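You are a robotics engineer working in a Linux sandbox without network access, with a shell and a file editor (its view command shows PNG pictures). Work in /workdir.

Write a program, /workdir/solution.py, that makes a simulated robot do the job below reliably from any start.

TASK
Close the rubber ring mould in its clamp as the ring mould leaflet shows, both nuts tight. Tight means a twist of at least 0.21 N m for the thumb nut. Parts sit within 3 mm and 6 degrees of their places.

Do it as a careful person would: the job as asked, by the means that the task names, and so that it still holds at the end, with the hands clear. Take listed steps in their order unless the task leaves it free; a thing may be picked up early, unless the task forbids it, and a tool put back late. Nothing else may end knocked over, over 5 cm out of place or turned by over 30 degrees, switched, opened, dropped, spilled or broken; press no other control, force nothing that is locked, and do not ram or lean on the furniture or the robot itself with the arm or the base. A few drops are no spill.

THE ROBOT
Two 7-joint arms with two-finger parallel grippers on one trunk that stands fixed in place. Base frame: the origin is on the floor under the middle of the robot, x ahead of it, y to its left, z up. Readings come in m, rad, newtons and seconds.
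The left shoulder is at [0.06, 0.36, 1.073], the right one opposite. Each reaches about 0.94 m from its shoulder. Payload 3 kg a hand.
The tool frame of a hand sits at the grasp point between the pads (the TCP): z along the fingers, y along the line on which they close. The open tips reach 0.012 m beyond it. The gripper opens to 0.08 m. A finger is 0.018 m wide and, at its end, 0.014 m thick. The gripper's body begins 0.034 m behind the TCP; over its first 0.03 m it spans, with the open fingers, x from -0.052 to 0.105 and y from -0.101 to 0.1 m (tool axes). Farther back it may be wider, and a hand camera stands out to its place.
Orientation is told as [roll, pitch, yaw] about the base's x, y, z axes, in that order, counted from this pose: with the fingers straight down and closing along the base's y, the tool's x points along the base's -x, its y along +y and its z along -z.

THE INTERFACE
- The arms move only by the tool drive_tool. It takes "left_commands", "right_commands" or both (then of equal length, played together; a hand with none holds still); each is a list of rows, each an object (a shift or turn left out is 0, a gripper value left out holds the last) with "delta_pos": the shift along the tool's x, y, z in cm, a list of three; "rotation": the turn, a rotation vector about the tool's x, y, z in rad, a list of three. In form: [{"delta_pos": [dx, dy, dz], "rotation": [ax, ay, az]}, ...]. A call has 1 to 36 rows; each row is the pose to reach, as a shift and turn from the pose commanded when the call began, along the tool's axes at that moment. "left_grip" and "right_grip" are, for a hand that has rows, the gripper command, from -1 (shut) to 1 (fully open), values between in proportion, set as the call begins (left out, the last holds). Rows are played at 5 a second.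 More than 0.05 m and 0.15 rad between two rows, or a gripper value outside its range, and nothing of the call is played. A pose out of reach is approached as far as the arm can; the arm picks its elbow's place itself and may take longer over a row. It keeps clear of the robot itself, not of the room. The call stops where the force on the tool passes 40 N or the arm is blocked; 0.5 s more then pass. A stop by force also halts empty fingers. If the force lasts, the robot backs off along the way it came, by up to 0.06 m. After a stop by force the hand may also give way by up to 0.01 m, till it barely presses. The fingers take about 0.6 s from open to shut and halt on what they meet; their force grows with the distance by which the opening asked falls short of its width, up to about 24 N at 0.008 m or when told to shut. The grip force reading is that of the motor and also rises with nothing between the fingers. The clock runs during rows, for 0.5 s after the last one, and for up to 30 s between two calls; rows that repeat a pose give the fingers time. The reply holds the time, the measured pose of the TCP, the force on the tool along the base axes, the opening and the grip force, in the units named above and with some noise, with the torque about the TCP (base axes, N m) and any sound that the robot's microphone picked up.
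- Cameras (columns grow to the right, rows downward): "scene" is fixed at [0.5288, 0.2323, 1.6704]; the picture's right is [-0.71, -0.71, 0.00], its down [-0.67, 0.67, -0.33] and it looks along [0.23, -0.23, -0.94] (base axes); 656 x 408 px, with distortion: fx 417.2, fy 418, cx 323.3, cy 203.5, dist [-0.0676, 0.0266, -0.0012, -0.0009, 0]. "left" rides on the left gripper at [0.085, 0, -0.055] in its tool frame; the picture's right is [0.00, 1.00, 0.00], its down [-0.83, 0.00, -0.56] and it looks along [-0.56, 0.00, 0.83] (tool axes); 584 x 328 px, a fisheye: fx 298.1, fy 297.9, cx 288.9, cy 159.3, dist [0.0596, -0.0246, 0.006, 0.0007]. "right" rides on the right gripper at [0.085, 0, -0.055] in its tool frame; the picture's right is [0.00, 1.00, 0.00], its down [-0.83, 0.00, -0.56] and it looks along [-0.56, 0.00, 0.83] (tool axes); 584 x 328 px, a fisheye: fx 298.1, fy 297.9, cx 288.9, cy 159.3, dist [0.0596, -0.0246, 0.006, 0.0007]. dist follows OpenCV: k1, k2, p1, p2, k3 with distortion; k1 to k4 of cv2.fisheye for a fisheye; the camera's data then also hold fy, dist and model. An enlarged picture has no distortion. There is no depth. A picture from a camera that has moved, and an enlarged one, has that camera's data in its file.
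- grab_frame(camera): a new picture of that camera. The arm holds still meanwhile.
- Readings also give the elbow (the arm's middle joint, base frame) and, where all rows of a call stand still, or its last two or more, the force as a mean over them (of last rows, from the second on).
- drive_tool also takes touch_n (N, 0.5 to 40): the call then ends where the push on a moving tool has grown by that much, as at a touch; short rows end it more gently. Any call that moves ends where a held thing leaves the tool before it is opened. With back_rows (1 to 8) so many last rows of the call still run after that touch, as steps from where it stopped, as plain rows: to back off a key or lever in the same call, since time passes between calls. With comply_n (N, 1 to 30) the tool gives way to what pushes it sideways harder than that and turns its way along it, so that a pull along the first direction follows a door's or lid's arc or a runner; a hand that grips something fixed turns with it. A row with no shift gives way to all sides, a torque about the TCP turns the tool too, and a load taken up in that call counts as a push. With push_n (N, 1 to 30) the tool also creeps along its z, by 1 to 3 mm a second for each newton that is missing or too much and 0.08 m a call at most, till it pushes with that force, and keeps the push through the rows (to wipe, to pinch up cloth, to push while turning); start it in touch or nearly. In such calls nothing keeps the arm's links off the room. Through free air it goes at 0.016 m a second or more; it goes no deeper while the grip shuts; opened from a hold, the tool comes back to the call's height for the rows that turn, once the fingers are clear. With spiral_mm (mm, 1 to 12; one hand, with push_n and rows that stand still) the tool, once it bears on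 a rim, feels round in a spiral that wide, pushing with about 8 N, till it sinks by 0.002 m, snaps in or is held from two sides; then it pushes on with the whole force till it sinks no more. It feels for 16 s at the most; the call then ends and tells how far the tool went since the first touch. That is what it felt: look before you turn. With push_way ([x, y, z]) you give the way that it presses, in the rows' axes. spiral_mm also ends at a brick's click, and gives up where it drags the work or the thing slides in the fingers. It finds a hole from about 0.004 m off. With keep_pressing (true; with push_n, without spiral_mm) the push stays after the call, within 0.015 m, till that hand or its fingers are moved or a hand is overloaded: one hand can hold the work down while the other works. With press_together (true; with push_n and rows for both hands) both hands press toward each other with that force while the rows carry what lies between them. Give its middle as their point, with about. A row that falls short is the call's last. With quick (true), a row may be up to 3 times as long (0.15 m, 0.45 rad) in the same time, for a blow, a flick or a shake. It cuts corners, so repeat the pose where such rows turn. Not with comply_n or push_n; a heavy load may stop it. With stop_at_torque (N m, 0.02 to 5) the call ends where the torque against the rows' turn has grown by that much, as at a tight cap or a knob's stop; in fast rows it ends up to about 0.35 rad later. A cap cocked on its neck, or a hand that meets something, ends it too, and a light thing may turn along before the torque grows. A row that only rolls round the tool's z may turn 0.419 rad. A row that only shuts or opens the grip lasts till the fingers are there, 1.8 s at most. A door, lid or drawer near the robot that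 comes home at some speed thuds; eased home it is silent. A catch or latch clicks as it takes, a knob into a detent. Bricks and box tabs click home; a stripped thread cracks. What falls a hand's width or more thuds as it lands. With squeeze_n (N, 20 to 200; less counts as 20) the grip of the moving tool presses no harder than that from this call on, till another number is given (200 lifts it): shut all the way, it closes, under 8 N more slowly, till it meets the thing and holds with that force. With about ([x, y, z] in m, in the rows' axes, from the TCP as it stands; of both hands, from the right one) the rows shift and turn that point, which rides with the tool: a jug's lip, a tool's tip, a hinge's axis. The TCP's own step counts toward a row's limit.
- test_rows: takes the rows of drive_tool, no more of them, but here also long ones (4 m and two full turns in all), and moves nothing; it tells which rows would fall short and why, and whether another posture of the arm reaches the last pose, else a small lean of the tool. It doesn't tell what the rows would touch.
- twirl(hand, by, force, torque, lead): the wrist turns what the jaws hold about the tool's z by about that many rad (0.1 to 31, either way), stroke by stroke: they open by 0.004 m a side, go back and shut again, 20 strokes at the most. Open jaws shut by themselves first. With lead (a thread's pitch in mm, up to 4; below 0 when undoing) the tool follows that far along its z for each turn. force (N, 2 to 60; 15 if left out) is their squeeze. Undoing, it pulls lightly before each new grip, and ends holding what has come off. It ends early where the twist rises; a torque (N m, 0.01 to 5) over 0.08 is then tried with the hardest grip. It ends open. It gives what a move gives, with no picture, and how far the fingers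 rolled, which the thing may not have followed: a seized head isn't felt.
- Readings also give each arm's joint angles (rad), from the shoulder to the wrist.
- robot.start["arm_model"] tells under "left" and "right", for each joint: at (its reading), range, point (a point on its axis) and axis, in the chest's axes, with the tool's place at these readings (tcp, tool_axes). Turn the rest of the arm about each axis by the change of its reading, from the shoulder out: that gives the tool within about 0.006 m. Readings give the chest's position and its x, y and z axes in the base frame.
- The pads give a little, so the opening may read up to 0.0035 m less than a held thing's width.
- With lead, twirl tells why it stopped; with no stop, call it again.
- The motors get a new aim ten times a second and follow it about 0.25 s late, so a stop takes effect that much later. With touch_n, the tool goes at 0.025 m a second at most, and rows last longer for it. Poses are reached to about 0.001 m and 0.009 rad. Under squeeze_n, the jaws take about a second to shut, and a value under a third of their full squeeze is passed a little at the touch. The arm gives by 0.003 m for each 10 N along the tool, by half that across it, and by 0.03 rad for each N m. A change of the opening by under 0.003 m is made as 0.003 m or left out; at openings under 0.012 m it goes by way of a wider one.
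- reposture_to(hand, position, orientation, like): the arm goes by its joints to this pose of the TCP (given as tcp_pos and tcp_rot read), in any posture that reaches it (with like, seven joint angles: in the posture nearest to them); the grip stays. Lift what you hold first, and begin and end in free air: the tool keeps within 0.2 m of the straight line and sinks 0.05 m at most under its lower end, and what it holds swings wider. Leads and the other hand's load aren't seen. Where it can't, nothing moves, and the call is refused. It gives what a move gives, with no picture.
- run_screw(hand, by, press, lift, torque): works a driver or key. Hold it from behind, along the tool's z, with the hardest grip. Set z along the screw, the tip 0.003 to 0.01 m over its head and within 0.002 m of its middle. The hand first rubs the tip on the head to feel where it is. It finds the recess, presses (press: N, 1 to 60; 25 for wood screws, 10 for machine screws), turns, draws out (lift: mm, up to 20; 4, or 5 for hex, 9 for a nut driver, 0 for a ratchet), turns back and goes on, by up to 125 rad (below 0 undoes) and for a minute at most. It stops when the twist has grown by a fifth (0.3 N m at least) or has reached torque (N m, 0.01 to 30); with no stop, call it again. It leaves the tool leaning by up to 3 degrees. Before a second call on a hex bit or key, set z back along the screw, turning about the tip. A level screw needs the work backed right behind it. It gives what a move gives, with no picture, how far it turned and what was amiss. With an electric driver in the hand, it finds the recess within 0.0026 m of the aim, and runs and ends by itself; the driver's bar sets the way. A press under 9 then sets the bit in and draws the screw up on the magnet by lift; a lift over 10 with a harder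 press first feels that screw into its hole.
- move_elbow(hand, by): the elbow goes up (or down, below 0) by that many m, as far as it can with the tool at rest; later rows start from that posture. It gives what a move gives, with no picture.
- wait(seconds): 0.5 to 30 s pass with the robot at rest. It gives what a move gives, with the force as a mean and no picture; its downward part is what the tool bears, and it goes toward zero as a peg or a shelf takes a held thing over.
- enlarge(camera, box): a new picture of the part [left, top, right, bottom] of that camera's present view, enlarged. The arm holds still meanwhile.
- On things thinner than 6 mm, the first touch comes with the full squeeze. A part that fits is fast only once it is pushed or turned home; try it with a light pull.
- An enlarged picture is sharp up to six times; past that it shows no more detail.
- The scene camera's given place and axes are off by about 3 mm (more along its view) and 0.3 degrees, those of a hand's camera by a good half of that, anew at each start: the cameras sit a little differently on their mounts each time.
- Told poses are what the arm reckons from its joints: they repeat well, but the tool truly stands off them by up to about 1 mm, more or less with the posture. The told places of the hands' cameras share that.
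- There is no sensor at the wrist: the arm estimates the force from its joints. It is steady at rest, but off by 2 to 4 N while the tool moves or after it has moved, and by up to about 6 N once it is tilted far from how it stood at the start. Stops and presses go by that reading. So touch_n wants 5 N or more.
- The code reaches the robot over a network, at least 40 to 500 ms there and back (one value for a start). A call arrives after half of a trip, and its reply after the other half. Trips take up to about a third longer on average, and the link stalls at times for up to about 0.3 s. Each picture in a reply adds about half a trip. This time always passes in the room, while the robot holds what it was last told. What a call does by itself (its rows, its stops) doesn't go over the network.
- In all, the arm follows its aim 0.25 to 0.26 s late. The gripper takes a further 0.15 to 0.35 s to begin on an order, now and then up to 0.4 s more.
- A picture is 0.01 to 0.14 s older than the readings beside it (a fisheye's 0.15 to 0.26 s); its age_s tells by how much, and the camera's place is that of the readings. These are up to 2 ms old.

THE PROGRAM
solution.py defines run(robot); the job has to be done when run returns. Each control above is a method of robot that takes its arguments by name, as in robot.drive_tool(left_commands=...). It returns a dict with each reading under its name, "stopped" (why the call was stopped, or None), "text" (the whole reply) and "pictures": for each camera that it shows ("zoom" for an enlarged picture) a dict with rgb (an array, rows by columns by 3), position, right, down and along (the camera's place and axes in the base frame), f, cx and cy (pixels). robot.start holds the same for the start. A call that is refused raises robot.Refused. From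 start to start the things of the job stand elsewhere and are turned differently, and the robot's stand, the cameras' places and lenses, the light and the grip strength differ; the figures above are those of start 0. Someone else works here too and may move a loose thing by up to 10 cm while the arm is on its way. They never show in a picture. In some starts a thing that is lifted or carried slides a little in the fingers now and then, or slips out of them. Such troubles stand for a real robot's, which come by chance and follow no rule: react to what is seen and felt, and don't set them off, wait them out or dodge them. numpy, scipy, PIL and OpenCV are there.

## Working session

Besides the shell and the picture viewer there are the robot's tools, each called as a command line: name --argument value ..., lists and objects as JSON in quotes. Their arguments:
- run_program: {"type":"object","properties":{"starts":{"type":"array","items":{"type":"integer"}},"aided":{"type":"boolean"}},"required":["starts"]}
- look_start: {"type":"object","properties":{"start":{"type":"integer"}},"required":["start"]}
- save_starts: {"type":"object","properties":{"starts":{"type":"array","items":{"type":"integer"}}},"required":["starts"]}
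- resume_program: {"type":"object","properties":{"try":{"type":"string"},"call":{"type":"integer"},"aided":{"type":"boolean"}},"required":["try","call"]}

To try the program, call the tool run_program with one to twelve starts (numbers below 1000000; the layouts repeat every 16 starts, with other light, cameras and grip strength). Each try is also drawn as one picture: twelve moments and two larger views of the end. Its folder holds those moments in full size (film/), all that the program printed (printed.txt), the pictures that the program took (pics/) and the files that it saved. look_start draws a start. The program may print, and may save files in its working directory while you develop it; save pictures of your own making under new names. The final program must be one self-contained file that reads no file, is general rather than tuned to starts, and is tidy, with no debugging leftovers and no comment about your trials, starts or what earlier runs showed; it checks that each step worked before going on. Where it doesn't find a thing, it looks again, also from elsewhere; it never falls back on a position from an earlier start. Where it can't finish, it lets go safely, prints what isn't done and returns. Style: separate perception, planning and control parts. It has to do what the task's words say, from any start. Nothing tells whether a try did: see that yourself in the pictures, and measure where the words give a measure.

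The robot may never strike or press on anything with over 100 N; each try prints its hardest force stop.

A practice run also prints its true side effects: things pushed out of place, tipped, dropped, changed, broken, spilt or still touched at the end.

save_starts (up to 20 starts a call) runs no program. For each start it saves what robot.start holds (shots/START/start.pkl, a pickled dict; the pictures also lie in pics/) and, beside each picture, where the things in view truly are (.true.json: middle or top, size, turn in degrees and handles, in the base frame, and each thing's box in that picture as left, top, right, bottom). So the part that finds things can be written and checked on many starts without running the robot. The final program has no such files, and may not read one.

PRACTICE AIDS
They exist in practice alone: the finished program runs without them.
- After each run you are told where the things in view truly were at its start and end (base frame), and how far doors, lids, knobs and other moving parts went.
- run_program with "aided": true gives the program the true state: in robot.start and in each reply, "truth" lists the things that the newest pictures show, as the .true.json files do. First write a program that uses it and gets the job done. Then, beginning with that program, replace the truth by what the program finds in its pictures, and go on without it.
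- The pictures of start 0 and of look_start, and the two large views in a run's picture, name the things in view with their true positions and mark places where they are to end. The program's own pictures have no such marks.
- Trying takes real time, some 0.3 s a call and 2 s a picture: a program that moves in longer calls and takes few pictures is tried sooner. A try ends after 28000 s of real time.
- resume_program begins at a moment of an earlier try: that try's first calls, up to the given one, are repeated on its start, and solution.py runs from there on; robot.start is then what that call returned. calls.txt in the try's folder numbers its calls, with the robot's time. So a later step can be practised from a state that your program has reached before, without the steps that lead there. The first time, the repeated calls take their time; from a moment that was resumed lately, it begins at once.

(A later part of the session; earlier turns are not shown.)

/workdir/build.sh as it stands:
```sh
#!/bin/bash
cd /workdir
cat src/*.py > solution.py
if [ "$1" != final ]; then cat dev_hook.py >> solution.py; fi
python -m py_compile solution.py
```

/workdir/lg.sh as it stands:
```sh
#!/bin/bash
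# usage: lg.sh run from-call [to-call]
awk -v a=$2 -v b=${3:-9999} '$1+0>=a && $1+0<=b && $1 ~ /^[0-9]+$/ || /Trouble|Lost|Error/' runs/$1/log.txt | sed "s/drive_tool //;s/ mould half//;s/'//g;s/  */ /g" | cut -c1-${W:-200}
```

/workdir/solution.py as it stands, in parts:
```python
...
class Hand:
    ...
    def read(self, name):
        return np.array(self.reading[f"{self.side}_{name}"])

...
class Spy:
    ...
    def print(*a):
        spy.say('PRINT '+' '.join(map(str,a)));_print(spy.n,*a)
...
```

```bash
cd /workdir; W=200 ./lg.sh 072_start92 356 470 | grep -v "n=[0-9]* {[a-z]*_grip: 1.0}" | grep -v " fit " | head -90; ./build.sh final; python -m pyflakes solution.py 2>&1 | head; wc -l solution.py; grep -n -i "debug\|truth\|pickle\|open(" solution.py
```

```text
358 1048 INPLACE sprue bush False mounted=False [(0.0, 0, 0.0), (4.1, 0, 0.04), (34.3, 6, 0.15)]
368 1066 ASTRAY sprue bush v5 spot=[631.9 -90.4] True mid=[642.1 -89.7 754.6] lean=38 roll=37 err=[ 0.1 0.3 -0.4] 0.0 [([0.642, -0.09, 0.755], 38)]
368 1066 carry_out sprue bush right cost=4.3 host=None tilt=[0.2, 0.2]
369 1080 r n=35 {right_grip: -0.4} p=[641.9 -89.3 819.5] F=[ 1.2 -0.9 -0.5] Mz=0.15 w=23.5/0 j3=0.14 j7=0.85 ez=1.29 | 
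370 1080 IDENT sprue bush False [(sprue bush, array([631.7, -90.6, 741.1]), 38, err=[ 0.1 0.3 -0.4] 0.0)]
370 1080 PRINT Set back: the sprue bush is not where it was.
371 1081 r n=1 {right_grip: -0.21} p=[641.9 -89.3 819. ] F=[ 0.6 -0.8 -0.5] Mz=0.18 w=31.4/0 j3=0.14 j7=0.85 ez=1.29 | 
372 1082 r n=4 {} p=[641.7 -89.6 844.5] F=[0.9 0. 0.5] Mz=-0.07 w=31.4/0 j3=0.16 j7=0.83 ez=1.30 | 
382 1101 survey -> []
385 1114 INPLACE sprue bush False mounted=False [(-3.1, 0, 0.04), (4.0, 0, 0.04), (-16.1, 29, 0.0)]
395 1133 ASTRAY sprue bush v5 spot=[647.7 -89.9] True mid=[642.2 -89.5 754.6] lean=38 roll=16 err=[ 0.2 0.5 -0.4] 0.0 [([0.642, -0.09, 0.755], 38)]
395 1133 carry_out sprue bush right cost=3.9 host=None tilt=[0.0, 0.0]
396 1147 r n=35 {right_grip: -0.4} p=[641.5 -89.8 818.6] F=[ 1.7 -0.2 -0.3] Mz=0.03 w=24.2/0 j3=0.06 j7=0.46 ez=1.28 | 
397 1147 IDENT sprue bush True [(sprue bush, array([631.7, -90.8, 741. ]), 38, err=[ 0.1 -0. -0.6] 0.0)]
398 1148 r n=4 {} p=[641. -89.3 790.7] F=[-0.9 -0.5 1.9] Mz=0.08 w=24.2/0 j3=0.05 j7=0.46 ez=1.26 | 
399 1150 r n=7 {touch_n: 7.0} p=[641.7 -89.6 772.8] F=[ 0.1 -1.5 0. ] Mz=-0.02 w=24.2/0 j3=0.05 j7=0.46 ez=1.25 | 
400 1151 r n=1 {right_grip: -1.0} p=[641.2 -90.7 772.9] F=[ 0.9 -0.2 0.1] Mz=0.01 w=14.4/31 j3=0.05 j7=0.46 ez=1.25 | 
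400 1151 line_up 
401 1152 r n=4 {} p=[641.2 -90.5 787.7] F=[-1. -0.9 -0.1] Mz=0.12 w=14.4/31 j3=0.06 j7=0.45 ez=1.26 | 
402 1154 r n=7 {} p=[ 602. -119.7 789.2] F=[-0.1 0.6 0.7] Mz=0.01 w=14.4/31 j3=0.05 j7=0.46 ez=1.29 | 
402 1154 push_home 
403 1156 r n=3 {} p=[ 602.9 -120.6 778.8] F=[0.2 0. 1.3] Mz=0.08 w=14.4/31 j3=0.04 j7=0.46 ez=1.28 | 
404 1157 r n=4 {touch_n: 7.0} p=[ 602.9 -119.8 771.9] F=[0. 0.3 5.3] Mz=0.00 w=14.4/31 j3=0.04 j7=0.46 ez=1.28 | 
404 1157 let_go 
405 1160 r n=12 {right_grip: -0.54} p=[ 603. -119.8 771.8] F=[-0.7 0.6 0.8] Mz=-0.01 w=18.5/0 j3=0.04 j7=0.46 ez=1.28 | 
406 1162 r n=1 {right_grip: -0.4} p=[ 603. -119.8 771.8] F=[-0.6 0.6 0.7] Mz=-0.02 w=24.5/0 j3=0.04 j7=0.46 ez=1.28 | 
407 1164 r n=8 {} p=[ 602.3 -120.5 814.2] F=[0.2 0.3 0. ] Mz=-0.08 w=24.5/0 j3=0.05 j7=0.45 ez=1.30 | 
409 1166 IDENT sprue bush True [(sprue bush, array([ 594. , -125.1, 747.8]), 90, err=[-0. -0.6 -0.2] 0.0)]
409 1166 carry_out sprue bush right cost=1.7 host=None tilt=[0.2, 0.2]
410 1168 r n=8 {right_grip: -0.4} p=[ 619.7 -124.3 800.7] F=[ 0.1 -0.5 0.2] Mz=0.06 w=24.5/0 j3=-0.07 j7=0.53 ez=1.30 | 
411 1168 IDENT sprue bush True [(sprue bush, array([ 594.9, -125.3, 746.7]), 90, err=[ 0.9 -0.6 -1.3] 0.0)]
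412 1170 r n=3 {} p=[ 620.8 -125. 793.6] F=[ 1. -1.5 0.2] Mz=0.03 w=24.5/0 j3=-0.04 j7=0.51 ez=1.29 | 
413 1173 r n=13 {touch_n: 7.0} p=[ 621.2 -124. 754.7] F=[ 0.7 -0.4 0.6] Mz=0.18 w=24.5/0 j3=-0.07 j7=0.53 ez=1.27 | 
414 1174 r n=1 {right_grip: -1.0} p=[ 621.3 -123.9 754.9] F=[ 0.6 -0.4 0.7] Mz=0.16 w=14.9/31 j3=-0.07 j7=0.53 ez=1.27 | 
414 1174 line_up 
415 1175 r n=4 {} p=[ 620.6 -124.6 769.7] F=[0.7 0.7 0.1] Mz=-0.02 w=14.9/31 j3=-0.07 j7=0.52 ez=1.28 | 
416 1182 r n=29 {} p=[ 564.2 -154.5 771.6] F=[-0.6 -1. -0.8] Mz=-0.05 w=14.9/31 j3=0.67 j7=-1.98 ez=1.27 | 
416 1182 push_home 
417 1183 r n=3 {} p=[ 562.8 -154.7 761.1] F=[ 0.7 -1.3 -0.3] Mz=0.04 w=14.9/31 j3=0.65 j7=-1.97 ez=1.26 | 
418 1184 r n=4 {touch_n: 7.0} p=[ 564.2 -154.9 754.7] F=[-0.8 -1. 0.3] Mz=-0.02 w=14.9/32 j3=0.64 j7=-1.97 ez=1.26 | stopped in row 4 (right hand): TOUCH
418 1184 let_go 
419 1187 r n=12 {right_grip: -0.54} p=[ 564.2 -154.9 754.7] F=[-0.9 -1. 0.5] Mz=0.00 w=17.8/0 j3=0.64 j7=-1.97 ez=1.26 | 
420 1188 r n=1 {right_grip: -0.4} p=[ 564.2 -154.9 754.7] F=[-0.8 -1. 0.5] Mz=-0.01 w=23.8/0 j3=0.64 j7=-1.97 ez=1.26 | 
421 1191 r n=8 {} p=[ 564.8 -154.7 799.5] F=[-0.1 0. 0. ] Mz=0.04 w=23.8/0 j3=0.72 j7=-2.00 ez=1.28 | 
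423 1196 IDENT sprue bush True [(sprue bush, array([ 588. , -169.4, 747.9]), 90, err=[ 0.3 0.2 -0.1] 0.0)]
423 1196 carry_out sprue bush left cost=1.8 host=None tilt=[0.51, 1.06]
425 1205 l n=22 {left_grip: -0.4} p=[ 562.4 -154.3 801.8] F=[0. 1.5 1.3] Mz=0.11 w=24.2/0 j3=-0.06 j7=0.95 ez=1.24 | 
427 1206 l n=3 {} p=[ 562.4 -154.5 796.6] F=[0.5 1.2 2.2] Mz=0.06 w=24.2/0 j3=-0.07 j7=0.98 ez=1.23 | 
428 1209 l n=13 {touch_n: 7.0} p=[ 562.2 -154.9 757.8] F=[-0.1 1.7 1.2] Mz=-0.11 w=24.2/0 j3=-0.13 j7=1.01 ez=1.20 | 
429 1210 l n=1 {left_grip: -1.0} p=[ 562.1 -155. 757.8] F=[0. 1.6 1.3] Mz=-0.12 w=14.6/31 j3=-0.13 j7=1.01 ez=1.20 | 
429 1210 line_up 
430 1212 l n=4 {} p=[ 562.8 -154.7 772.7] F=[-0.5 1.3 0.1] Mz=-0.07 w=14.6/31 j3=-0.09 j7=1.03 ez=1.22 | 
431 1219 l n=32 {} p=[ 557.6 -199.1 784.6] F=[ 0.5 2.5 -0.4] Mz=-0.18 w=14.6/31 j3=-0.52 j7=-0.52 ez=1.18 | 
431 1219 push_home 
432 1220 l n=3 {} p=[ 557.6 -199.2 775.5] F=[ 0.7 3.3 -0.5] Mz=-0.32 w=14.6/31 j3=-0.52 j7=-0.50 ez=1.18 | 
433 1222 l n=4 {touch_n: 7.0} p=[ 557.9 -199.7 769.8] F=[0.2 2.4 1.3] Mz=-0.15 w=14.4/31 j3=-0.51 j7=-0.51 ez=1.17 | stopped in row 4 (left hand): TOUCH
433 1222 let_go 
434 1224 l n=12 {left_grip: -0.54} p=[ 557.9 -199.7 769.8] F=[0.3 2.2 0.8] Mz=-0.15 w=18.5/0 j3=-0.51 j7=-0.51 ez=1.17 | 
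435 1226 l n=1 {left_grip: -0.4} p=[ 557.9 -199.7 769.8] F=[0.3 2.2 0.8] Mz=-0.16 w=23.5/0 j3=-0.51 j7=-0.51 ez=1.17 | 
436 1228 l n=8 {} p=[ 557.9 -199.6 814.2] F=[ 0.9 1.4 -0.2] Mz=-0.09 w=23.5/0 j3=-0.53 j7=-0.58 ez=1.20 | 
438 1238 reposture_to l n=0 {hand: left, position: [0.38, 0.4998, 1.073], orientation: [0.0, 0.0, 0.0], like: [-0.41, -0.5, 0.0, 2.5, 0.0, 1.1, -0.41]} p=[ 380. 499.7 1073. ] F=[-0.7 2.7 2. ] Mz=0.34 
440 1241 IDENT sprue bush True [(sprue bush, array([ 567. , -201.9, 739.6]), 0, err=[ 0. 0.1 -0.4] 0.0)]
440 1241 carry_out sprue bush right cost=0.0 host=pink tilt=[0.0, 0.0]
441 1246 r n=19 {right_grip: -0.4} p=[ 567.4 -201.8 817.8] F=[ 0. -0.8 0.1] Mz=-0.10 w=23.8/0 j3=0.50 j7=-1.47 ez=1.32 | 
443 1247 r n=4 {} p=[ 566.6 -202.1 790.9] F=[-0.6 -0.4 0.1] Mz=0.08 w=23.8/0 j3=0.45 j7=-1.43 ez=1.31 | 
444 1249 r n=7 {touch_n: 7.0} p=[ 566.8 -201.5 772.9] F=[ 0.2 -0.4 1.1] Mz=0.08 w=23.8/0 j3=0.42 j7=-1.41 ez=1.30 | 
445 1250 r n=1 {right_grip: -1.0} p=[ 566.8 -201.6 772.9] F=[ 0.3 -0.4 1.1] Mz=0.07 w=14.9/31 j3=0.42 j7=-1.41 ez=1.30 | 
445 1250 line_up 
446 1251 r n=4 {} p=[ 566.5 -201.5 787.5] F=[ 0. 0. -0.7] Mz=0.15 w=14.9/31 j3=0.45 j7=-1.43 ez=1.31 | 
447 1255 r n=11 {} p=[673.4 -78.1 885. ] F=[-0.4 -0.4 -0.3] Mz=0.00 w=14.9/31 j3=0.53 j7=-1.44 ez=1.27 | 
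449 1256 r n=4 {} p=[674.4 -78.4 839.8] F=[-0.5 -1.1 -0.3] Mz=0.09 w=14.9/31 j3=0.49 j7=-1.42 ez=1.25 | 
450 1256 MEAS slid=[-0.3 0.2 0.6] off=[-0.1 -0.1 35.3] r=[-0.5 0.7 0.4]
450 1256 push_home 
451 1258 r n=3 {} p=[673.4 -79. 829.8] F=[-1. -1. -1.] Mz=-0.07 w=14.9/31 j3=0.48 j7=-1.41 ez=1.25 | 
452 1260 r n=10 {touch_n: 7.0} p=[674.5 -78.3 814.2] F=[ 1. -0.7 0.6] Mz=0.24 w=14.9/31 j3=0.47 j7=-1.40 ez=1.24 | stopped in row 7 (right hand): TOUCH
453 1261 r n=5 {push_n: 12.0} p=[674.7 -78.1 811.9] F=[-5.5 -3.9 10.7] Mz=0.05 w=14.9/31 j3=0.46 j7=-1.40 ez=1.24 | 
454 1261 MEAS slid=[-0. -0.3 0.1] off=[0.5 0.6 8. ] r=[ 0.3 0.1 -0.3]
454 1261 let_go 
455 1265 r n=12 {right_grip: -0.54} p=[674.7 -78.1 812.1] F=[ 0. -2.1 0. ] Mz=0.14 w=17.8/0 j3=0.46 j7=-1.40 ez=1.24 | 
456 1266 r n=1 {right_grip: -0.4} p=[674.7 -78.1 812.1] F=[ 0. -2.1 0. ] Mz=0.13 w=23.8/0 j3=0.46 j7=-1.40 ez=1.24 | 
457 1268 r n=8 {} p=[674.7 -77.9 851.6] F=[-1.3 -0.2 -0.5] Mz=-0.07 w=23.8/0 j3=0.50 j7=-1.42 ez=1.26 | 
458 1269 r n=3 {} p=[674.7 -78. 856.6] F=[-0.4 -0.1 -0.3] Mz=-0.05 w=23.8/0 j3=0.50 j7=-1.42 ez=1.26 | 
458 1269 press_from_above 
459 1274 r n=22 {right_grip: -1.0} p=[674.4 -78.8 861.9] F=[-1.2 -1.6 0.3] Mz=0.01 w=0.0/25 j3=0.12 j7=0.48 ez=1.28 | 
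460 1276 r n=7 {} p=[673.8 -79.7 830. ] F=[-1.5 -1.3 0.3] Mz=-0.18 w=0.0/24 j3=0.11 j7=0.49 ez=1.26 | 
461 1282 r n=25 {touch_n: 30.0} p=[675.3 -77.6 818.9] F=[-7.4 -5.1 25.9] Mz=0.21 w=0.0/24 j3=0.10 j7=0.50 ez=1.26 | 
462 1286 r n=17 {push_n: 30.0} p=[675. -77.6 816.6] F=[-11.1 -4.1 30.1] Mz=0.07 w=0.0/25 j3=0.10 j7=0.50 ez=1.25 | 
463 1288 r n=8 {} p=[674.5 -78.2 845.8] F=[ 0.1 -1.4 -0.6] Mz=0.02 w=0.0/24 j3=0.11 j7=0.49 ez=1.27 | 
464 1289 r n=3 {} p=[675.1 -77.2 861.9] F=[ 0. -1.2 0. ] Mz=-0.03 w=0.0/24 j3=0.11 j7=0.50 ez=1.28 | 
465 1289 INPLACE sprue bush True mounted=True [(-0.7, 0, 0.98), (-0.6, 0, 0.98), (17.9, 0, 0.2)]
python3.13: No module named pyflakes
2600 solution.py
```

```bash
cd /workdir; ./build.sh final; python -c "import ast;ast.parse(open('solution.py').read());import solution;print('ok')"; cp solution.py /tmp/solution_final3.py; rm -rf /tmp/src_final3; cp -r src /tmp/src_final3; md5sum solution.py; head -24 solution.py; cat ev.sh
```

```text
ok
44a16852f754ee00ecfd05c521dad379  solution.py
"""Close the rubber ring mould in its clamp, in the order of the leaflet.

The file has five parts: geometry, the shapes of the things, perception, planning and control.
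Lengths are in metres, poses are 4 x 4 matrices, and a part's origin is the middle of its underside.
"""
import copy
import itertools
from contextlib import contextmanager, suppress
from dataclasses import dataclass, field, replace
from functools import cached_property, lru_cache

import cv2
import numpy as np
from scipy import ndimage
from scipy.spatial.transform import Rotation

MM = 0.001


class Trouble(Exception):
    """A step did not work out."""


# ======================================================================================
#!/bin/bash
# usage: ev.sh run [from] [to]
W=400 ./lg.sh $1 ${2:-0} ${3:-9999} | sed -E "s/stops so far: [0-9]+, the hardest at [0-9]+ N//" | grep -E "carry_out|IDENT|ASTRAY|CHAOS|TABLE|repost|PRINT|NUT|twirl|spiral|drag|Error|survey -> \[[a-z]" | sed -E 's/hand: (right|left), //;s/, lead: 1.25//;s/F=[^|]*//;s/\(press, \[[^]]*\], /(/;s/\(thumb, \[([^,]*),[^]]*\], /(\1 /g;s/the twist at the wrist rose to the torque asked for/ROSE/;s/np.float64//;s/fingers rolled//;s/ n=0//' | cut -c1-${W:-150}
```

run_program --starts '[168,169,170,171,172,173,174,175]'

```text
start 168: the program ran to its end; ended at 992 s after 317 calls; force stops 1, the hardest at 40 N; side effects: none; picture: runs/073_start168/film.png
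truly, at the start (base frame, m): mould clamp middle [0.567, 0.009, 0.776], turned -114.0 degrees; yellow mould half middle [0.711, 0.236, 0.748], turned -19.0 degrees; pink mould half middle [0.714, -0.097, 0.748], turned -52.0 degrees; pressure plate middle [0.414, 0.083, 0.744], turned 80.0 degrees; slim brass core middle [0.707, 0.05, 0.751], turned -46.0 degrees; stout brass core middle [0.462, -0.139, 0.751], turned 25.0 degrees; brass sprue bush middle [0.637, -0.117, 0.757], turned -92.0 degrees; thumb nut middle [0.417, -0.087, 0.747], turned 27.0 degrees; thumb nut middle [0.575, -0.171, 0.747], turned -150.0 degrees; bush block middle [0.67, 0.14, 0.75], turned -90.0 degrees; black case middle [0.53, 0.31, 0.749], turned -94.0 degrees; orange case middle [0.62, 0.305, 0.749], turned -82.0 degrees; white card box right front ear middle [0.483, 0.392, 0.741], turned to -0.0 degrees (shut 90.0, open 0.0); white card box right side middle [0.568, 0.392, 0.741], turned to 0.0 degrees (shut 90.0, open 0.0); white card box right back ear middle [0.651, 0.392, 0.741], turned to 0.0 degrees (shut 90.0, open 0.0); ring mould leaflet middle [0.887, 0.107, 0.873], turned -92.0 degrees
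truly, at the end (base frame, m): mould clamp middle [0.562, 0.007, 0.776], turned -118.0 degrees; yellow mould half middle [0.563, 0.007, 0.76], turned -118.0 degrees; pink mould half middle [0.563, 0.007, 0.776], turned -118.0 degrees; pressure plate middle [0.563, 0.008, 0.788], turned 63.0 degrees; slim brass core middle [0.571, 0.022, 0.771], turned -118.0 degrees; stout brass core middle [0.555, -0.008, 0.771], turned 24.0 degrees; brass sprue bush middle [0.549, 0.015, 0.789], turned -98.0 degrees; thumb nut middle [0.536, -0.042, 0.799], turned -81.0 degrees; thumb nut middle [0.588, 0.057, 0.799], turned 121.0 degrees; white card box inner wall middle [0.436, 0.5, 0.741], turned to 0.0 degrees (shut 90.0, open 0.0); white card box wall top middle [0.46, 0.5, 0.741], turned to -0.0 degrees (shut 90.0, open 0.0); white card box front wall middle [0.485, 0.5, 0.741], turned to -0.0 degrees (shut 90.0, open 0.0); white card box left front ear middle [0.483, 0.608, 0.741], turned to -0.0 degrees (shut 90.0, open 0.0); white card box right front ear middle [0.483, 0.392, 0.741], turned to -0.0 degrees (shut 90.0, open 0.0); white card box middle [0.568, 0.5, 0.741], turned -90.0 degrees; white card box left side middle [0.568, 0.608, 0.741], turned to 0.0 degrees (shut 90.0, open 0.0)
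truly, parts that move: white card box right front ear turns from 90 (shut) to 0 (open) degrees: -0 at the start, -0 to -0 on the way, -0 at the end; white card box right side turns from 90 (shut) to 0 (open) degrees: 0 at the start, 0 to 0 on the way, 0 at the end; white card box right back ear turns from 90 (shut) to 0 (open) degrees: 0 at the start, 0 to 0 on the way, 0 at the end; white card box inner wall turns from 90 (shut) to 0 (open) degrees: 0 at the start, 0 to 0 on the way, 0 at the end; white card box wall top turns from 90 (shut) to 0 (open) degrees: -0 at the start, -0 to -0 on the way, -0 at the end; white card box front wall turns from 90 (shut) to 0 (open) degrees: -0 at the start, -0 to -0 on the way, -0 at the end; white card box left front ear turns from 90 (shut) to 0 (open) degrees: -0 at the start, -0 to -0 on the way, -0 at the end; white card box left side turns from 90 (shut) to 0 (open) degrees: 0 at the start, 0 to 0 on the way, 0 at the end
The mould is closed and both nuts are tight.

start 169: the program ran to its end; ended at 1090 s after 329 calls; force stops 0; side effects: none; picture: runs/073_start169/film.png
truly, at the start (base frame, m): mould clamp middle [0.725, 0.063, 0.776], turned -87.0 degrees; yellow mould half middle [0.534, 0.032, 0.748], turned -69.0 degrees; pink mould half middle [0.728, -0.109, 0.748], turned 93.0 degrees; pressure plate middle [0.625, 0.238, 0.744], turned -118.0 degrees; slim brass core middle [0.809, 0.039, 0.751], turned -24.0 degrees; stout brass core middle [0.506, 0.238, 0.751], turned -26.0 degrees; brass sprue bush middle [0.588, 0.125, 0.757], turned -15.0 degrees; thumb nut middle [0.547, -0.118, 0.747], turned 142.0 degrees; thumb nut middle [0.811, 0.121, 0.747], turned 45.0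 degrees; black case middle [0.63, 0.36, 0.749], turned -94.0 degrees; orange case middle [0.72, 0.355, 0.749], turned -82.0 degrees; white card box right front ear middle [0.583, 0.442, 0.741], turned to -0.0 degrees (shut 90.0, open 0.0); bush block middle [0.77, 0.19, 0.75], turned -90.0 degrees; white card box right side middle [0.668, 0.442, 0.741], turned to 0.0 degrees (shut 90.0, open 0.0); white card box right back ear middle [0.751, 0.442, 0.741], turned to 0.0 degrees (shut 90.0, open 0.0); white card box inner wall middle [0.536, 0.55, 0.741], turned to 0.0 degrees (shut 90.0, open 0.0)
truly, at the end (base frame, m): mould clamp middle [0.72, 0.064, 0.776], turned -91.0 degrees; yellow mould half middle [0.721, 0.064, 0.76], turned -90.0 degrees; pink mould half middle [0.721, 0.064, 0.776], turned -89.0 degrees; pressure plate middle [0.721, 0.064, 0.788], turned -90.0 degrees; slim brass core middle [0.721, 0.081, 0.771], turned 57.0 degrees; stout brass core middle [0.721, 0.048, 0.771], turned -26.0 degrees; brass sprue bush middle [0.704, 0.063, 0.789], turned -18.0 degrees; thumb nut middle [0.72, 0.008, 0.799], turned 67.0 degrees; thumb nut middle [0.721, 0.12, 0.799], turned -71.0 degrees; white card box inner wall middle [0.536, 0.55, 0.741], turned to 0.0 degrees (shut 90.0, open 0.0); white card box wall top middle [0.56, 0.55, 0.741], turned to -0.0 degrees (shut 90.0, open 0.0); white card box right front ear middle [0.583, 0.442, 0.741], turned to -0.0 degrees (shut 90.0, open 0.0); white card box front wall middle [0.585, 0.55, 0.741], turned to -0.0 degrees (shut 90.0, open 0.0); white card box left front ear middle [0.583, 0.658, 0.741], turned to -0.0 degrees (shut 90.0, open 0.0); black case middle [0.63, 0.36, 0.749], turned -94.0 degrees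; white card box middle [0.668, 0.55, 0.741], turned -90.0 degrees
truly, parts that move: white card box right front ear turns from 90 (shut) to 0 (open) degrees: -0 at the start, -0 to -0 on the way, -0 at the end; white card box right side turns from 90 (shut) to 0 (open) degrees: 0 at the start, 0 to 0 on the way, 0 at the end; white card box right back ear turns from 90 (shut) to 0 (open) degrees: 0 at the start, 0 to 0 on the way, 0 at the end; white card box inner wall turns from 90 (shut) to 0 (open) degrees: 0 at the start, 0 to 0 on the way, 0 at the end; white card box wall top turns from 90 (shut) to 0 (open) degrees: -0 at the start, -0 to -0 on the way, -0 at the end; white card box front wall turns from 90 (shut) to 0 (open) degrees: -0 at the start, -0 to -0 on the way, -0 at the end; white card box left front ear turns from 90 (shut) to 0 (open) degrees: -0 at the start, -0 to -0 on the way, -0 at the end; white card box right lid wing turns from 90 (shut) to 0 (open) degrees: 0 at the start, 0 to 0 on the way, 0 at the end
The mould is closed and both nuts are tight.

start 170: the program ran to its end; ended at 1313 s after 393 calls; force stops 0; side effects: none; picture: runs/073_start170/film.png
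truly, at the start (base frame, m): mould clamp middle [0.636, 0.106, 0.776], turned -84.0 degrees; yellow mould half middle [0.503, 0.242, 0.748], turned 140.0 degrees; pink mould half middle [0.743, 0.002, 0.748], turned -79.0 degrees; pressure plate middle [0.534, 0.029, 0.744], turned 90.0 degrees; slim brass core middle [0.478, -0.056, 0.751], turned -135.0 degrees; stout brass core middle [0.597, 0.277, 0.751], turned -164.0 degrees; brass sprue bush middle [0.803, 0.242, 0.757], turned -175.0 degrees; thumb nut middle [0.516, 0.157, 0.747], turned 70.0 degrees; thumb nut middle [0.65, -0.017, 0.747], turned -163.0 degrees; bush block middle [0.72, 0.24, 0.75], turned -90.0 degrees; black case middle [0.58, 0.41, 0.749], turned -94.0 degrees; orange case middle [0.67, 0.405, 0.749], turned -82.0 degrees; white card box right side middle [0.618, 0.492, 0.741], turned to 0.0 degrees (shut 90.0, open 0.0); white card box right front ear middle [0.533, 0.492, 0.741], turned to -0.0 degrees (shut 90.0, open 0.0); white card box right back ear middle [0.701, 0.492, 0.741], turned to 0.0 degrees (shut 90.0, open 0.0); white card box right lid wing middle [0.782, 0.502, 0.741], turned to 0.0 degrees (shut 90.0, open 0.0)
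truly, at the end (base frame, m): mould clamp middle [0.631, 0.107, 0.776], turned -84.0 degrees; yellow mould half middle [0.632, 0.107, 0.76], turned -84.0 degrees; pink mould half middle [0.631, 0.107, 0.776], turned -84.0 degrees; pressure plate middle [0.631, 0.107, 0.788], turned 96.0 degrees; slim brass core middle [0.63, 0.124, 0.771], turned -127.0 degrees; stout brass core middle [0.633, 0.091, 0.771], turned -159.0 degrees; brass sprue bush middle [0.615, 0.105, 0.789], turned -170.0 degrees; thumb nut middle [0.636, 0.051, 0.799], turned -32.0 degrees; thumb nut middle [0.625, 0.163, 0.799], turned 110.0 degrees; white card box inner wall middle [0.486, 0.6, 0.741], turned to 0.0 degrees (shut 90.0, open 0.0); white card box right front ear middle [0.533, 0.492, 0.741], turned to -0.0 degrees (shut 90.0, open 0.0); white card box wall top middle [0.51, 0.6, 0.741], turned to -0.0 degrees (shut 90.0, open 0.0); white card box front wall middle [0.535, 0.6, 0.741], turned to -0.0 degrees (shut 90.0, open 0.0); black case middle [0.58, 0.41, 0.749], turned -94.0 degrees; white card box right side middle [0.618, 0.492, 0.741], turned to 0.0 degrees (shut 90.0, open 0.0); white card box left front ear middle [0.533, 0.708, 0.741], turned to -0.0 degrees (shut 90.0, open 0.0)
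truly, parts that move: white card box right side turns from 90 (shut) to 0 (open) degrees: 0 at the start, 0 to 0 on the way, 0 at the end; white card box right front ear turns from 90 (shut) to 0 (open) degrees: -0 at the start, -0 to -0 on the way, -0 at the end; white card box right back ear turns from 90 (shut) to 0 (open) degrees: 0 at the start, 0 to 0 on the way, 0 at the end; white card box right lid wing turns from 90 (shut) to 0 (open) degrees: 0 at the start, 0 to 0 on the way, 0 at the end; white card box inner wall turns from 90 (shut) to 0 (open) degrees: 0 at the start, 0 to 0 on the way, 0 at the end; white card box wall top turns from 90 (shut) to 0 (open) degrees: -0 at the start, -0 to -0 on the way, -0 at the end; white card box front wall turns from 90 (shut) to 0 (open) degrees: -0 at the start, -0 to -0 on the way, -0 at the end; white card box left front ear turns from 90 (shut) to 0 (open) degrees: -0 at the start, -0 to -0 on the way, -0 at the end
Set back: the yellow mould half is not where it was.
The mould is closed and both nuts are tight.

start 171: the program ran to its end; ended at 1095 s after 365 calls; force stops 0; side effects: none; picture: runs/073_start171/film.png
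truly, at the start (base frame, m): mould clamp middle [0.683, -0.018, 0.776], turned -99.0 degrees; yellow mould half middle [0.725, 0.226, 0.748], turned -105.0 degrees; pink mould half middle [0.76, -0.159, 0.748], turned -155.0 degrees; pressure plate middle [0.501, 0.021, 0.744], turned -76.0 degrees; slim brass core middle [0.571, 0.056, 0.751], turned -108.0 degrees; stout brass core middle [0.615, 0.206, 0.751], turned 99.0 degrees; brass sprue bush middle [0.513, -0.034, 0.757], turned -54.0 degrees; thumb nut middle [0.509, -0.197, 0.747], turned 155.0 degrees; thumb nut middle [0.586, -0.044, 0.747], turned 154.0 degrees; black case middle [0.58, 0.31, 0.749], turned -94.0 degrees; orange case middle [0.67, 0.305, 0.749], turned -82.0 degrees; white card box right side middle [0.618, 0.392, 0.741], turned to 0.0 degrees (shut 90.0, open 0.0); white card box right front ear middle [0.533, 0.392, 0.741], turned to -0.0 degrees (shut 90.0, open 0.0); white card box right back ear middle [0.701, 0.392, 0.741], turned to 0.0 degrees (shut 90.0, open 0.0); bush block middle [0.72, 0.14, 0.75], turned -90.0 degrees; white card box right lid wing middle [0.782, 0.402, 0.741], turned to 0.0 degrees (shut 90.0, open 0.0)
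truly, at the end (base frame, m): mould clamp middle [0.679, -0.019, 0.776], turned -101.0 degrees; yellow mould half middle [0.68, -0.019, 0.76], turned -101.0 degrees; pink mould half middle [0.68, -0.019, 0.776], turned -102.0 degrees; pressure plate middle [0.68, -0.019, 0.788], turned -101.0 degrees; slim brass core middle [0.683, -0.002, 0.771], turned -106.0 degrees; stout brass core middle [0.677, -0.034, 0.771], turned 104.0 degrees; brass sprue bush middle [0.664, -0.015, 0.789], turned -50.0 degrees; thumb nut middle [0.668, -0.074, 0.799], turned 32.0 degrees; thumb nut middle [0.69, 0.036, 0.799], turned 157.0 degrees; white card box inner wall middle [0.486, 0.5, 0.741], turned to 0.0 degrees (shut 90.0, open 0.0); white card box wall top middle [0.51, 0.5, 0.741], turned to -0.0 degrees (shut 90.0, open 0.0); white card box front wall middle [0.535, 0.5, 0.741], turned to -0.0 degrees (shut 90.0, open 0.0); white card box right front ear middle [0.533, 0.392, 0.741], turned to -0.0 degrees (shut 90.0, open 0.0); white card box left front ear middle [0.533, 0.608, 0.741], turned to -0.0 degrees (shut 90.0, open 0.0); white card box middle [0.618, 0.5, 0.741], turned -90.0 degrees; white card box right side middle [0.618, 0.392, 0.741], turned to 0.0 degrees (shut 90.0, open 0.0)
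truly, parts that move: white card box right side turns from 90 (shut) to 0 (open) degrees: 0 at the start, 0 to 0 on the way, 0 at the end; white card box right front ear turns from 90 (shut) to 0 (open) degrees: -0 at the start, -0 to -0 on the way, -0 at the end; white card box right back ear turns from 90 (shut) to 0 (open) degrees: 0 at the start, 0 to 0 on the way, 0 at the end; white card box right lid wing turns from 90 (shut) to 0 (open) degrees: 0 at the start, 0 to 0 on the way, 0 at the end; white card box inner wall turns from 90 (shut) to 0 (open) degrees: 0 at the start, 0 to 0 on the way, 0 at the end; white card box wall top turns from 90 (shut) to 0 (open) degrees: -0 at the start, -0 to -0 on the way, -0 at the end; white card box front wall turns from 90 (shut) to 0 (open) degrees: -0 at the start, -0 to -0 on the way, -0 at the end; white card box left front ear turns from 90 (shut) to 0 (open) degrees: -0 at the start, -0 to -0 on the way, -0 at the end
The mould is closed and both nuts are tight.

start 172: the program ran to its end; ended at 1007 s after 328 calls; force stops 0; side effects: none; picture: runs/073_start172/film.png
truly, at the start (base frame, m): mould clamp middle [0.694, -0.078, 0.776], turned -88.0 degrees; yellow mould half middle [0.547, 0.078, 0.748], turned -173.0 degrees; pink mould half middle [0.542, -0.234, 0.748], turned 172.0 degrees; pressure plate middle [0.818, -0.199, 0.744], turned -97.0 degrees; slim brass core middle [0.617, -0.1, 0.751], turned -31.0 degrees; stout brass core middle [0.575, -0.173, 0.751], turned -58.0 degrees; brass sprue bush middle [0.573, -0.067, 0.757], turned -160.0 degrees; thumb nut middle [0.51, -0.04, 0.747], turned 25.0 degrees; thumb nut middle [0.617, -0.262, 0.747], turned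 4.0 degrees; black case middle [0.63, 0.21, 0.749], turned -94.0 degrees; orange case middle [0.72, 0.205, 0.749], turned -82.0 degrees; white card box right front ear middle [0.583, 0.292, 0.741], turned to -0.0 degrees (shut 90.0, open 0.0); bush block middle [0.77, 0.04, 0.75], turned -90.0 degrees; white card box right side middle [0.668, 0.292, 0.741], turned to 0.0 degrees (shut 90.0, open 0.0); white card box right back ear middle [0.751, 0.292, 0.741], turned to 0.0 degrees (shut 90.0, open 0.0); white card box wall top middle [0.56, 0.4, 0.741], turned to -0.0 degrees (shut 90.0, open 0.0)
truly, at the end (base frame, m): mould clamp middle [0.69, -0.078, 0.776], turned -89.0 degrees; yellow mould half middle [0.691, -0.078, 0.76], turned -89.0 degrees; pink mould half middle [0.691, -0.078, 0.776], turned -90.0 degrees; pressure plate middle [0.691, -0.078, 0.788], turned -89.0 degrees; slim brass core middle [0.691, -0.061, 0.771], turned 44.0 degrees; stout brass core middle [0.691, -0.094, 0.771], turned -57.0 degrees; brass sprue bush middle [0.674, -0.078, 0.789], turned -162.0 degrees; thumb nut middle [0.689, -0.022, 0.799], turned -53.0 degrees; thumb nut middle [0.691, -0.134, 0.799], turned -81.0 degrees; white card box inner wall middle [0.536, 0.4, 0.741], turned to 0.0 degrees (shut 90.0, open 0.0); white card box left front ear middle [0.583, 0.508, 0.741], turned to -0.0 degrees (shut 90.0, open 0.0); white card box wall top middle [0.56, 0.4, 0.741], turned to -0.0 degrees (shut 90.0, open 0.0); white card box front wall middle [0.585, 0.4, 0.741], turned to -0.0 degrees (shut 90.0, open 0.0); red case middle [0.63, 0.59, 0.749], turned -85.0 degrees; white card box left side middle [0.668, 0.508, 0.741], turned to 0.0 degrees (shut 90.0, open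 0.0); white card box right front ear middle [0.583, 0.292, 0.741], turned to -0.0 degrees (shut 90.0, open 0.0)
truly, parts that move: white card box right front ear turns from 90 (shut) to 0 (open) degrees: -0 at the start, -0 to -0 on the way, -0 at the end; white card box right side turns from 90 (shut) to 0 (open) degrees: 0 at the start, 0 to 0 on the way, 0 at the end; white card box right back ear turns from 90 (shut) to 0 (open) degrees: 0 at the start, 0 to 0 on the way, 0 at the end; white card box wall top turns from 90 (shut) to 0 (open) degrees: -0 at the start, -0 to -0 on the way, -0 at the end; white card box inner wall turns from 90 (shut) to 0 (open) degrees: 0 at the start, 0 to 0 on the way, 0 at the end; white card box left front ear turns from 90 (shut) to 0 (open) degrees: -0 at the start, -0 to -0 on the way, -0 at the end; white card box front wall turns from 90 (shut) to 0 (open) degrees: -0 at the start, -0 to -0 on the way, -0 at the end; white card box left side turns from 90 (shut) to 0 (open) degrees: 0 at the start, 0 to 0 on the way, 0 at the end
The mould is closed and both nuts are tight.

start 173: the program ran to its end; ended at 1104 s after 343 calls; force stops 0; side effects: none; picture: runs/073_start173/film.png
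truly, at the start (base frame, m): mould clamp middle [0.695, 0.005, 0.776], turned -99.0 degrees; yellow mould half middle [0.746, 0.225, 0.748], turned -159.0 degrees; pink mould half middle [0.792, -0.131, 0.748], turned -94.0 degrees; pressure plate middle [0.516, 0.187, 0.744], turned 107.0 degrees; slim brass core middle [0.615, 0.149, 0.751], turned -56.0 degrees; stout brass core middle [0.527, -0.107, 0.751], turned -22.0 degrees; brass sprue bush middle [0.711, 0.153, 0.757], turned 134.0 degrees; thumb nut middle [0.817, -0.029, 0.747], turned 23.0 degrees; thumb nut middle [0.573, -0.001, 0.747], turned -131.0 degrees; black case middle [0.63, 0.31, 0.749], turned -94.0 degrees; white card box right front ear middle [0.583, 0.392, 0.741], turned to -0.0 degrees (shut 90.0, open 0.0); orange case middle [0.72, 0.305, 0.749], turned -82.0 degrees; white card box right side middle [0.668, 0.392, 0.741], turned to 0.0 degrees (shut 90.0, open 0.0); bush block middle [0.77, 0.14, 0.75], turned -90.0 degrees; white card box inner wall middle [0.536, 0.5, 0.741], turned to 0.0 degrees (shut 90.0, open 0.0); white card box wall top middle [0.56, 0.5, 0.741], turned to -0.0 degrees (shut 90.0, open 0.0)
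truly, at the end (base frame, m): mould clamp middle [0.693, 0.006, 0.776], turned -101.0 degrees; yellow mould half middle [0.693, 0.005, 0.76], turned -100.0 degrees; pink mould half middle [0.694, 0.004, 0.776], turned -101.0 degrees; pressure plate middle [0.693, 0.006, 0.788], turned 80.0 degrees; slim brass core middle [0.696, 0.021, 0.771], turned -45.0 degrees; stout brass core middle [0.69, -0.011, 0.771], turned -22.0 degrees; brass sprue bush middle [0.677, 0.007, 0.789], turned 143.0 degrees; thumb nut middle [0.683, -0.049, 0.799], turned -46.0 degrees; thumb nut middle [0.703, 0.061, 0.799], turned 111.0 degrees; white card box inner wall middle [0.536, 0.5, 0.741], turned to 0.0 degrees (shut 90.0, open 0.0); white card box wall top middle [0.56, 0.5, 0.741], turned to -0.0 degrees (shut 90.0, open 0.0); white card box front wall middle [0.585, 0.5, 0.741], turned to -0.0 degrees (shut 90.0, open 0.0); white card box left front ear middle [0.583, 0.608, 0.741], turned to -0.0 degrees (shut 90.0, open 0.0); white card box right front ear middle [0.583, 0.392, 0.741], turned to -0.0 degrees (shut 90.0, open 0.0); white card box middle [0.668, 0.5, 0.741], turned -90.0 degrees
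truly, parts that move: white card box right front ear turns from 90 (shut) to 0 (open) degrees: -0 at the start, -0 to -0 on the way, -0 at the end; white card box right side turns from 90 (shut) to 0 (open) degrees: 0 at the start, 0 to 0 on the way, 0 at the end; white card box inner wall turns from 90 (shut) to 0 (open) degrees: 0 at the start, 0 to 0 on the way, 0 at the end; white card box wall top turns from 90 (shut) to 0 (open) degrees: -0 at the start, -0 to -0 on the way, -0 at the end; white card box front wall turns from 90 (shut) to 0 (open) degrees: -0 at the start, -0 to -0 on the way, -0 at the end; white card box left front ear turns from 90 (shut) to 0 (open) degrees: -0 at the start, -0 to -0 on the way, -0 at the end; white card box right back ear turns from 90 (shut) to 0 (open) degrees: 0 at the start, 0 to 0 on the way, 0 at the end; white card box right lid wing turns from 90 (shut) to 0 (open) degrees: 0 at the start, 0 to 0 on the way, 0 at the end
The mould is closed and both nuts are tight.

start 174: the program ran to its end; ended at 1616 s after 554 calls; force stops 1, the hardest at 42 N; side effects: none; picture: runs/073_start174/film.png
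truly, at the start (base frame, m): mould clamp middle [0.63, -0.084, 0.776], turned -90.0 degrees; yellow mould half middle [0.559, 0.101, 0.748], turned 46.0 degrees; pink mould half middle [0.694, -0.223, 0.748], turned -54.0 degrees; pressure plate middle [0.472, -0.291, 0.744], turned 8.0 degrees; slim brass core middle [0.71, -0.025, 0.751], turned -26.0 degrees; stout brass core middle [0.766, -0.081, 0.751], turned -162.0 degrees; brass sprue bush middle [0.434, 0.137, 0.757], turned -38.0 degrees; thumb nut middle [0.513, -0.054, 0.747], turned -27.0 degrees; thumb nut middle [0.514, -0.142, 0.747], turned 94.0 degrees; black case middle [0.53, 0.21, 0.749], turned -94.0 degrees; orange case middle [0.62, 0.205, 0.749], turned -82.0 degrees; bush block middle [0.67, 0.04, 0.75], turned -90.0 degrees; white card box right side middle [0.568, 0.292, 0.741], turned to 0.0 degrees (shut 90.0, open 0.0); white card box right back ear middle [0.651, 0.292, 0.741], turned to 0.0 degrees (shut 90.0, open 0.0); white card box right front ear middle [0.483, 0.292, 0.741], turned to -0.0 degrees (shut 90.0, open 0.0); white card box right lid wing middle [0.732, 0.302, 0.741], turned to 0.0 degrees (shut 90.0, open 0.0)
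truly, at the end (base frame, m): mould clamp middle [0.625, -0.086, 0.776], turned -93.0 degrees; yellow mould half middle [0.626, -0.086, 0.76], turned -93.0 degrees; pink mould half middle [0.626, -0.087, 0.776], turned -93.0 degrees; pressure plate middle [0.625, -0.085, 0.788], turned 87.0 degrees; slim brass core middle [0.627, -0.069, 0.771], turned 31.0 degrees; stout brass core middle [0.625, -0.103, 0.771], turned -108.0 degrees; brass sprue bush middle [0.609, -0.085, 0.789], turned -45.0 degrees; thumb nut middle [0.628, -0.03, 0.799], turned -132.0 degrees; thumb nut middle [0.623, -0.142, 0.799], turned 60.0 degrees; white card box left front ear middle [0.483, 0.508, 0.741], turned to -0.0 degrees (shut 90.0, open 0.0); white card box inner wall middle [0.436, 0.4, 0.741], turned to 0.0 degrees (shut 90.0, open 0.0); white card box wall top middle [0.46, 0.4, 0.741], turned to -0.0 degrees (shut 90.0, open 0.0); white card box front wall middle [0.485, 0.4, 0.741], turned to -0.0 degrees (shut 90.0, open 0.0); red case middle [0.53, 0.59, 0.749], turned -85.0 degrees; white card box left side middle [0.568, 0.508, 0.741], turned to 0.0 degrees (shut 90.0, open 0.0); white card box middle [0.568, 0.4, 0.741], turned -90.0 degrees
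truly, parts that move: white card box right side turns from 90 (shut) to 0 (open) degrees: 0 at the start, 0 to 0 on the way, 0 at the end; white card box right back ear turns from 90 (shut) to 0 (open) degrees: 0 at the start, 0 to 0 on the way, 0 at the end; white card box right front ear turns from 90 (shut) to 0 (open) degrees: -0 at the start, -0 to -0 on the way, -0 at the end; white card box right lid wing turns from 90 (shut) to 0 (open) degrees: 0 at the start, 0 to 0 on the way, 0 at the end; white card box left front ear turns from 90 (shut) to 0 (open) degrees: -0 at the start, -0 to -0 on the way, -0 at the end; white card box inner wall turns from 90 (shut) to 0 (open) degrees: 0 at the start, 0 to 0 on the way, 0 at the end; white card box wall top turns from 90 (shut) to 0 (open) degrees: -0 at the start, -0 to -0 on the way, -0 at the end; white card box front wall turns from 90 (shut) to 0 (open) degrees: -0 at the start, -0 to -0 on the way, -0 at the end
Set back: the part slipped out of the fingers.
Set back: the part slipped out of the fingers.
Set back: the thumb nut is not where it was.
Set back: the thumb nut is not where it was.
The mould is closed and both nuts are tight.

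start 175: the program ran to its end; ended at 1351 s after 398 calls; force stops 0; side effects: none; picture: runs/073_start175/film.png
truly, at the start (base frame, m): mould clamp middle [0.801, -0.061, 0.776], turned 52.0 degrees; yellow mould half middle [0.626, 0.18, 0.748], turned 99.0 degrees; pink mould half middle [0.695, -0.216, 0.748], turned -60.0 degrees; pressure plate middle [0.666, -0.065, 0.744], turned -96.0 degrees; slim brass core middle [0.793, 0.178, 0.751], turned 157.0 degrees; stout brass core middle [0.577, 0.042, 0.751], turned 163.0 degrees; brass sprue bush middle [0.875, 0.102, 0.757], turned 117.0 degrees; thumb nut middle [0.589, -0.033, 0.747], turned 140.0 degrees; thumb nut middle [0.654, 0.086, 0.747], turned 113.0 degrees; black case middle [0.68, 0.26, 0.749], turned -94.0 degrees; white card box right front ear middle [0.633, 0.342, 0.741], turned to -0.0 degrees (shut 90.0, open 0.0); white card box inner wall middle [0.586, 0.45, 0.741], turned to 0.0 degrees (shut 90.0, open 0.0); white card box right side middle [0.718, 0.342, 0.741], turned to 0.0 degrees (shut 90.0, open 0.0); white card box wall top middle [0.61, 0.45, 0.741], turned to -0.0 degrees (shut 90.0, open 0.0); orange case middle [0.77, 0.255, 0.749], turned -82.0 degrees; white card box front wall middle [0.635, 0.45, 0.741], turned to -0.0 degrees (shut 90.0, open 0.0)
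truly, at the end (base frame, m): mould clamp middle [0.765, -0.037, 0.776], turned 91.0 degrees; yellow mould half middle [0.765, -0.037, 0.76], turned 91.0 degrees; pink mould half middle [0.766, -0.037, 0.776], turned 91.0 degrees; pressure plate middle [0.765, -0.038, 0.788], turned -89.0 degrees; slim brass core middle [0.766, -0.053, 0.771], turned 155.0 degrees; stout brass core middle [0.765, -0.021, 0.771], turned 166.0 degrees; brass sprue bush middle [0.783, -0.036, 0.789], turned 137.0 degrees; thumb nut middle [0.766, -0.093, 0.799], turned 27.0 degrees; thumb nut middle [0.764, 0.019, 0.799], turned 46.0 degrees; white card box inner wall middle [0.586, 0.45, 0.741], turned to 0.0 degrees (shut 90.0, open 0.0); white card box wall top middle [0.61, 0.45, 0.741], turned to -0.0 degrees (shut 90.0, open 0.0); white card box left front ear middle [0.633, 0.558, 0.741], turned to -0.0 degrees (shut 90.0, open 0.0); white card box front wall middle [0.635, 0.45, 0.741], turned to -0.0 degrees (shut 90.0, open 0.0); white card box right front ear middle [0.633, 0.342, 0.741], turned to -0.0 degrees (shut 90.0, open 0.0)
truly, parts that move: white card box right front ear turns from 90 (shut) to 0 (open) degrees: -0 at the start, -0 to -0 on the way, -0 at the end; white card box inner wall turns from 90 (shut) to 0 (open) degrees: 0 at the start, 0 to 0 on the way, 0 at the end; white card box right side turns from 90 (shut) to 0 (open) degrees: 0 at the start, 0 to 0 on the way, 0 at the end; white card box wall top turns from 90 (shut) to 0 (open) degrees: -0 at the start, -0 to -0 on the way, -0 at the end; white card box front wall turns from 90 (shut) to 0 (open) degrees: -0 at the start, -0 to -0 on the way, -0 at the end; white card box left front ear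 turns from 90 (shut) to 0 (open) degrees: -0 at the start, -0 to -0 on the way, -0 at the end; white card box right back ear turns from 90 (shut) to 0 (open) degrees: 0 at the start, 0 to 0 on the way, 0 at the end; white card box right lid wing turns from 90 (shut) to 0 (open) degrees: 0 at the start, 0 to 0 on the way, 0 at the end
Set back: the thumb nut is not where it was.
The mould is closed and both nuts are tight.
```

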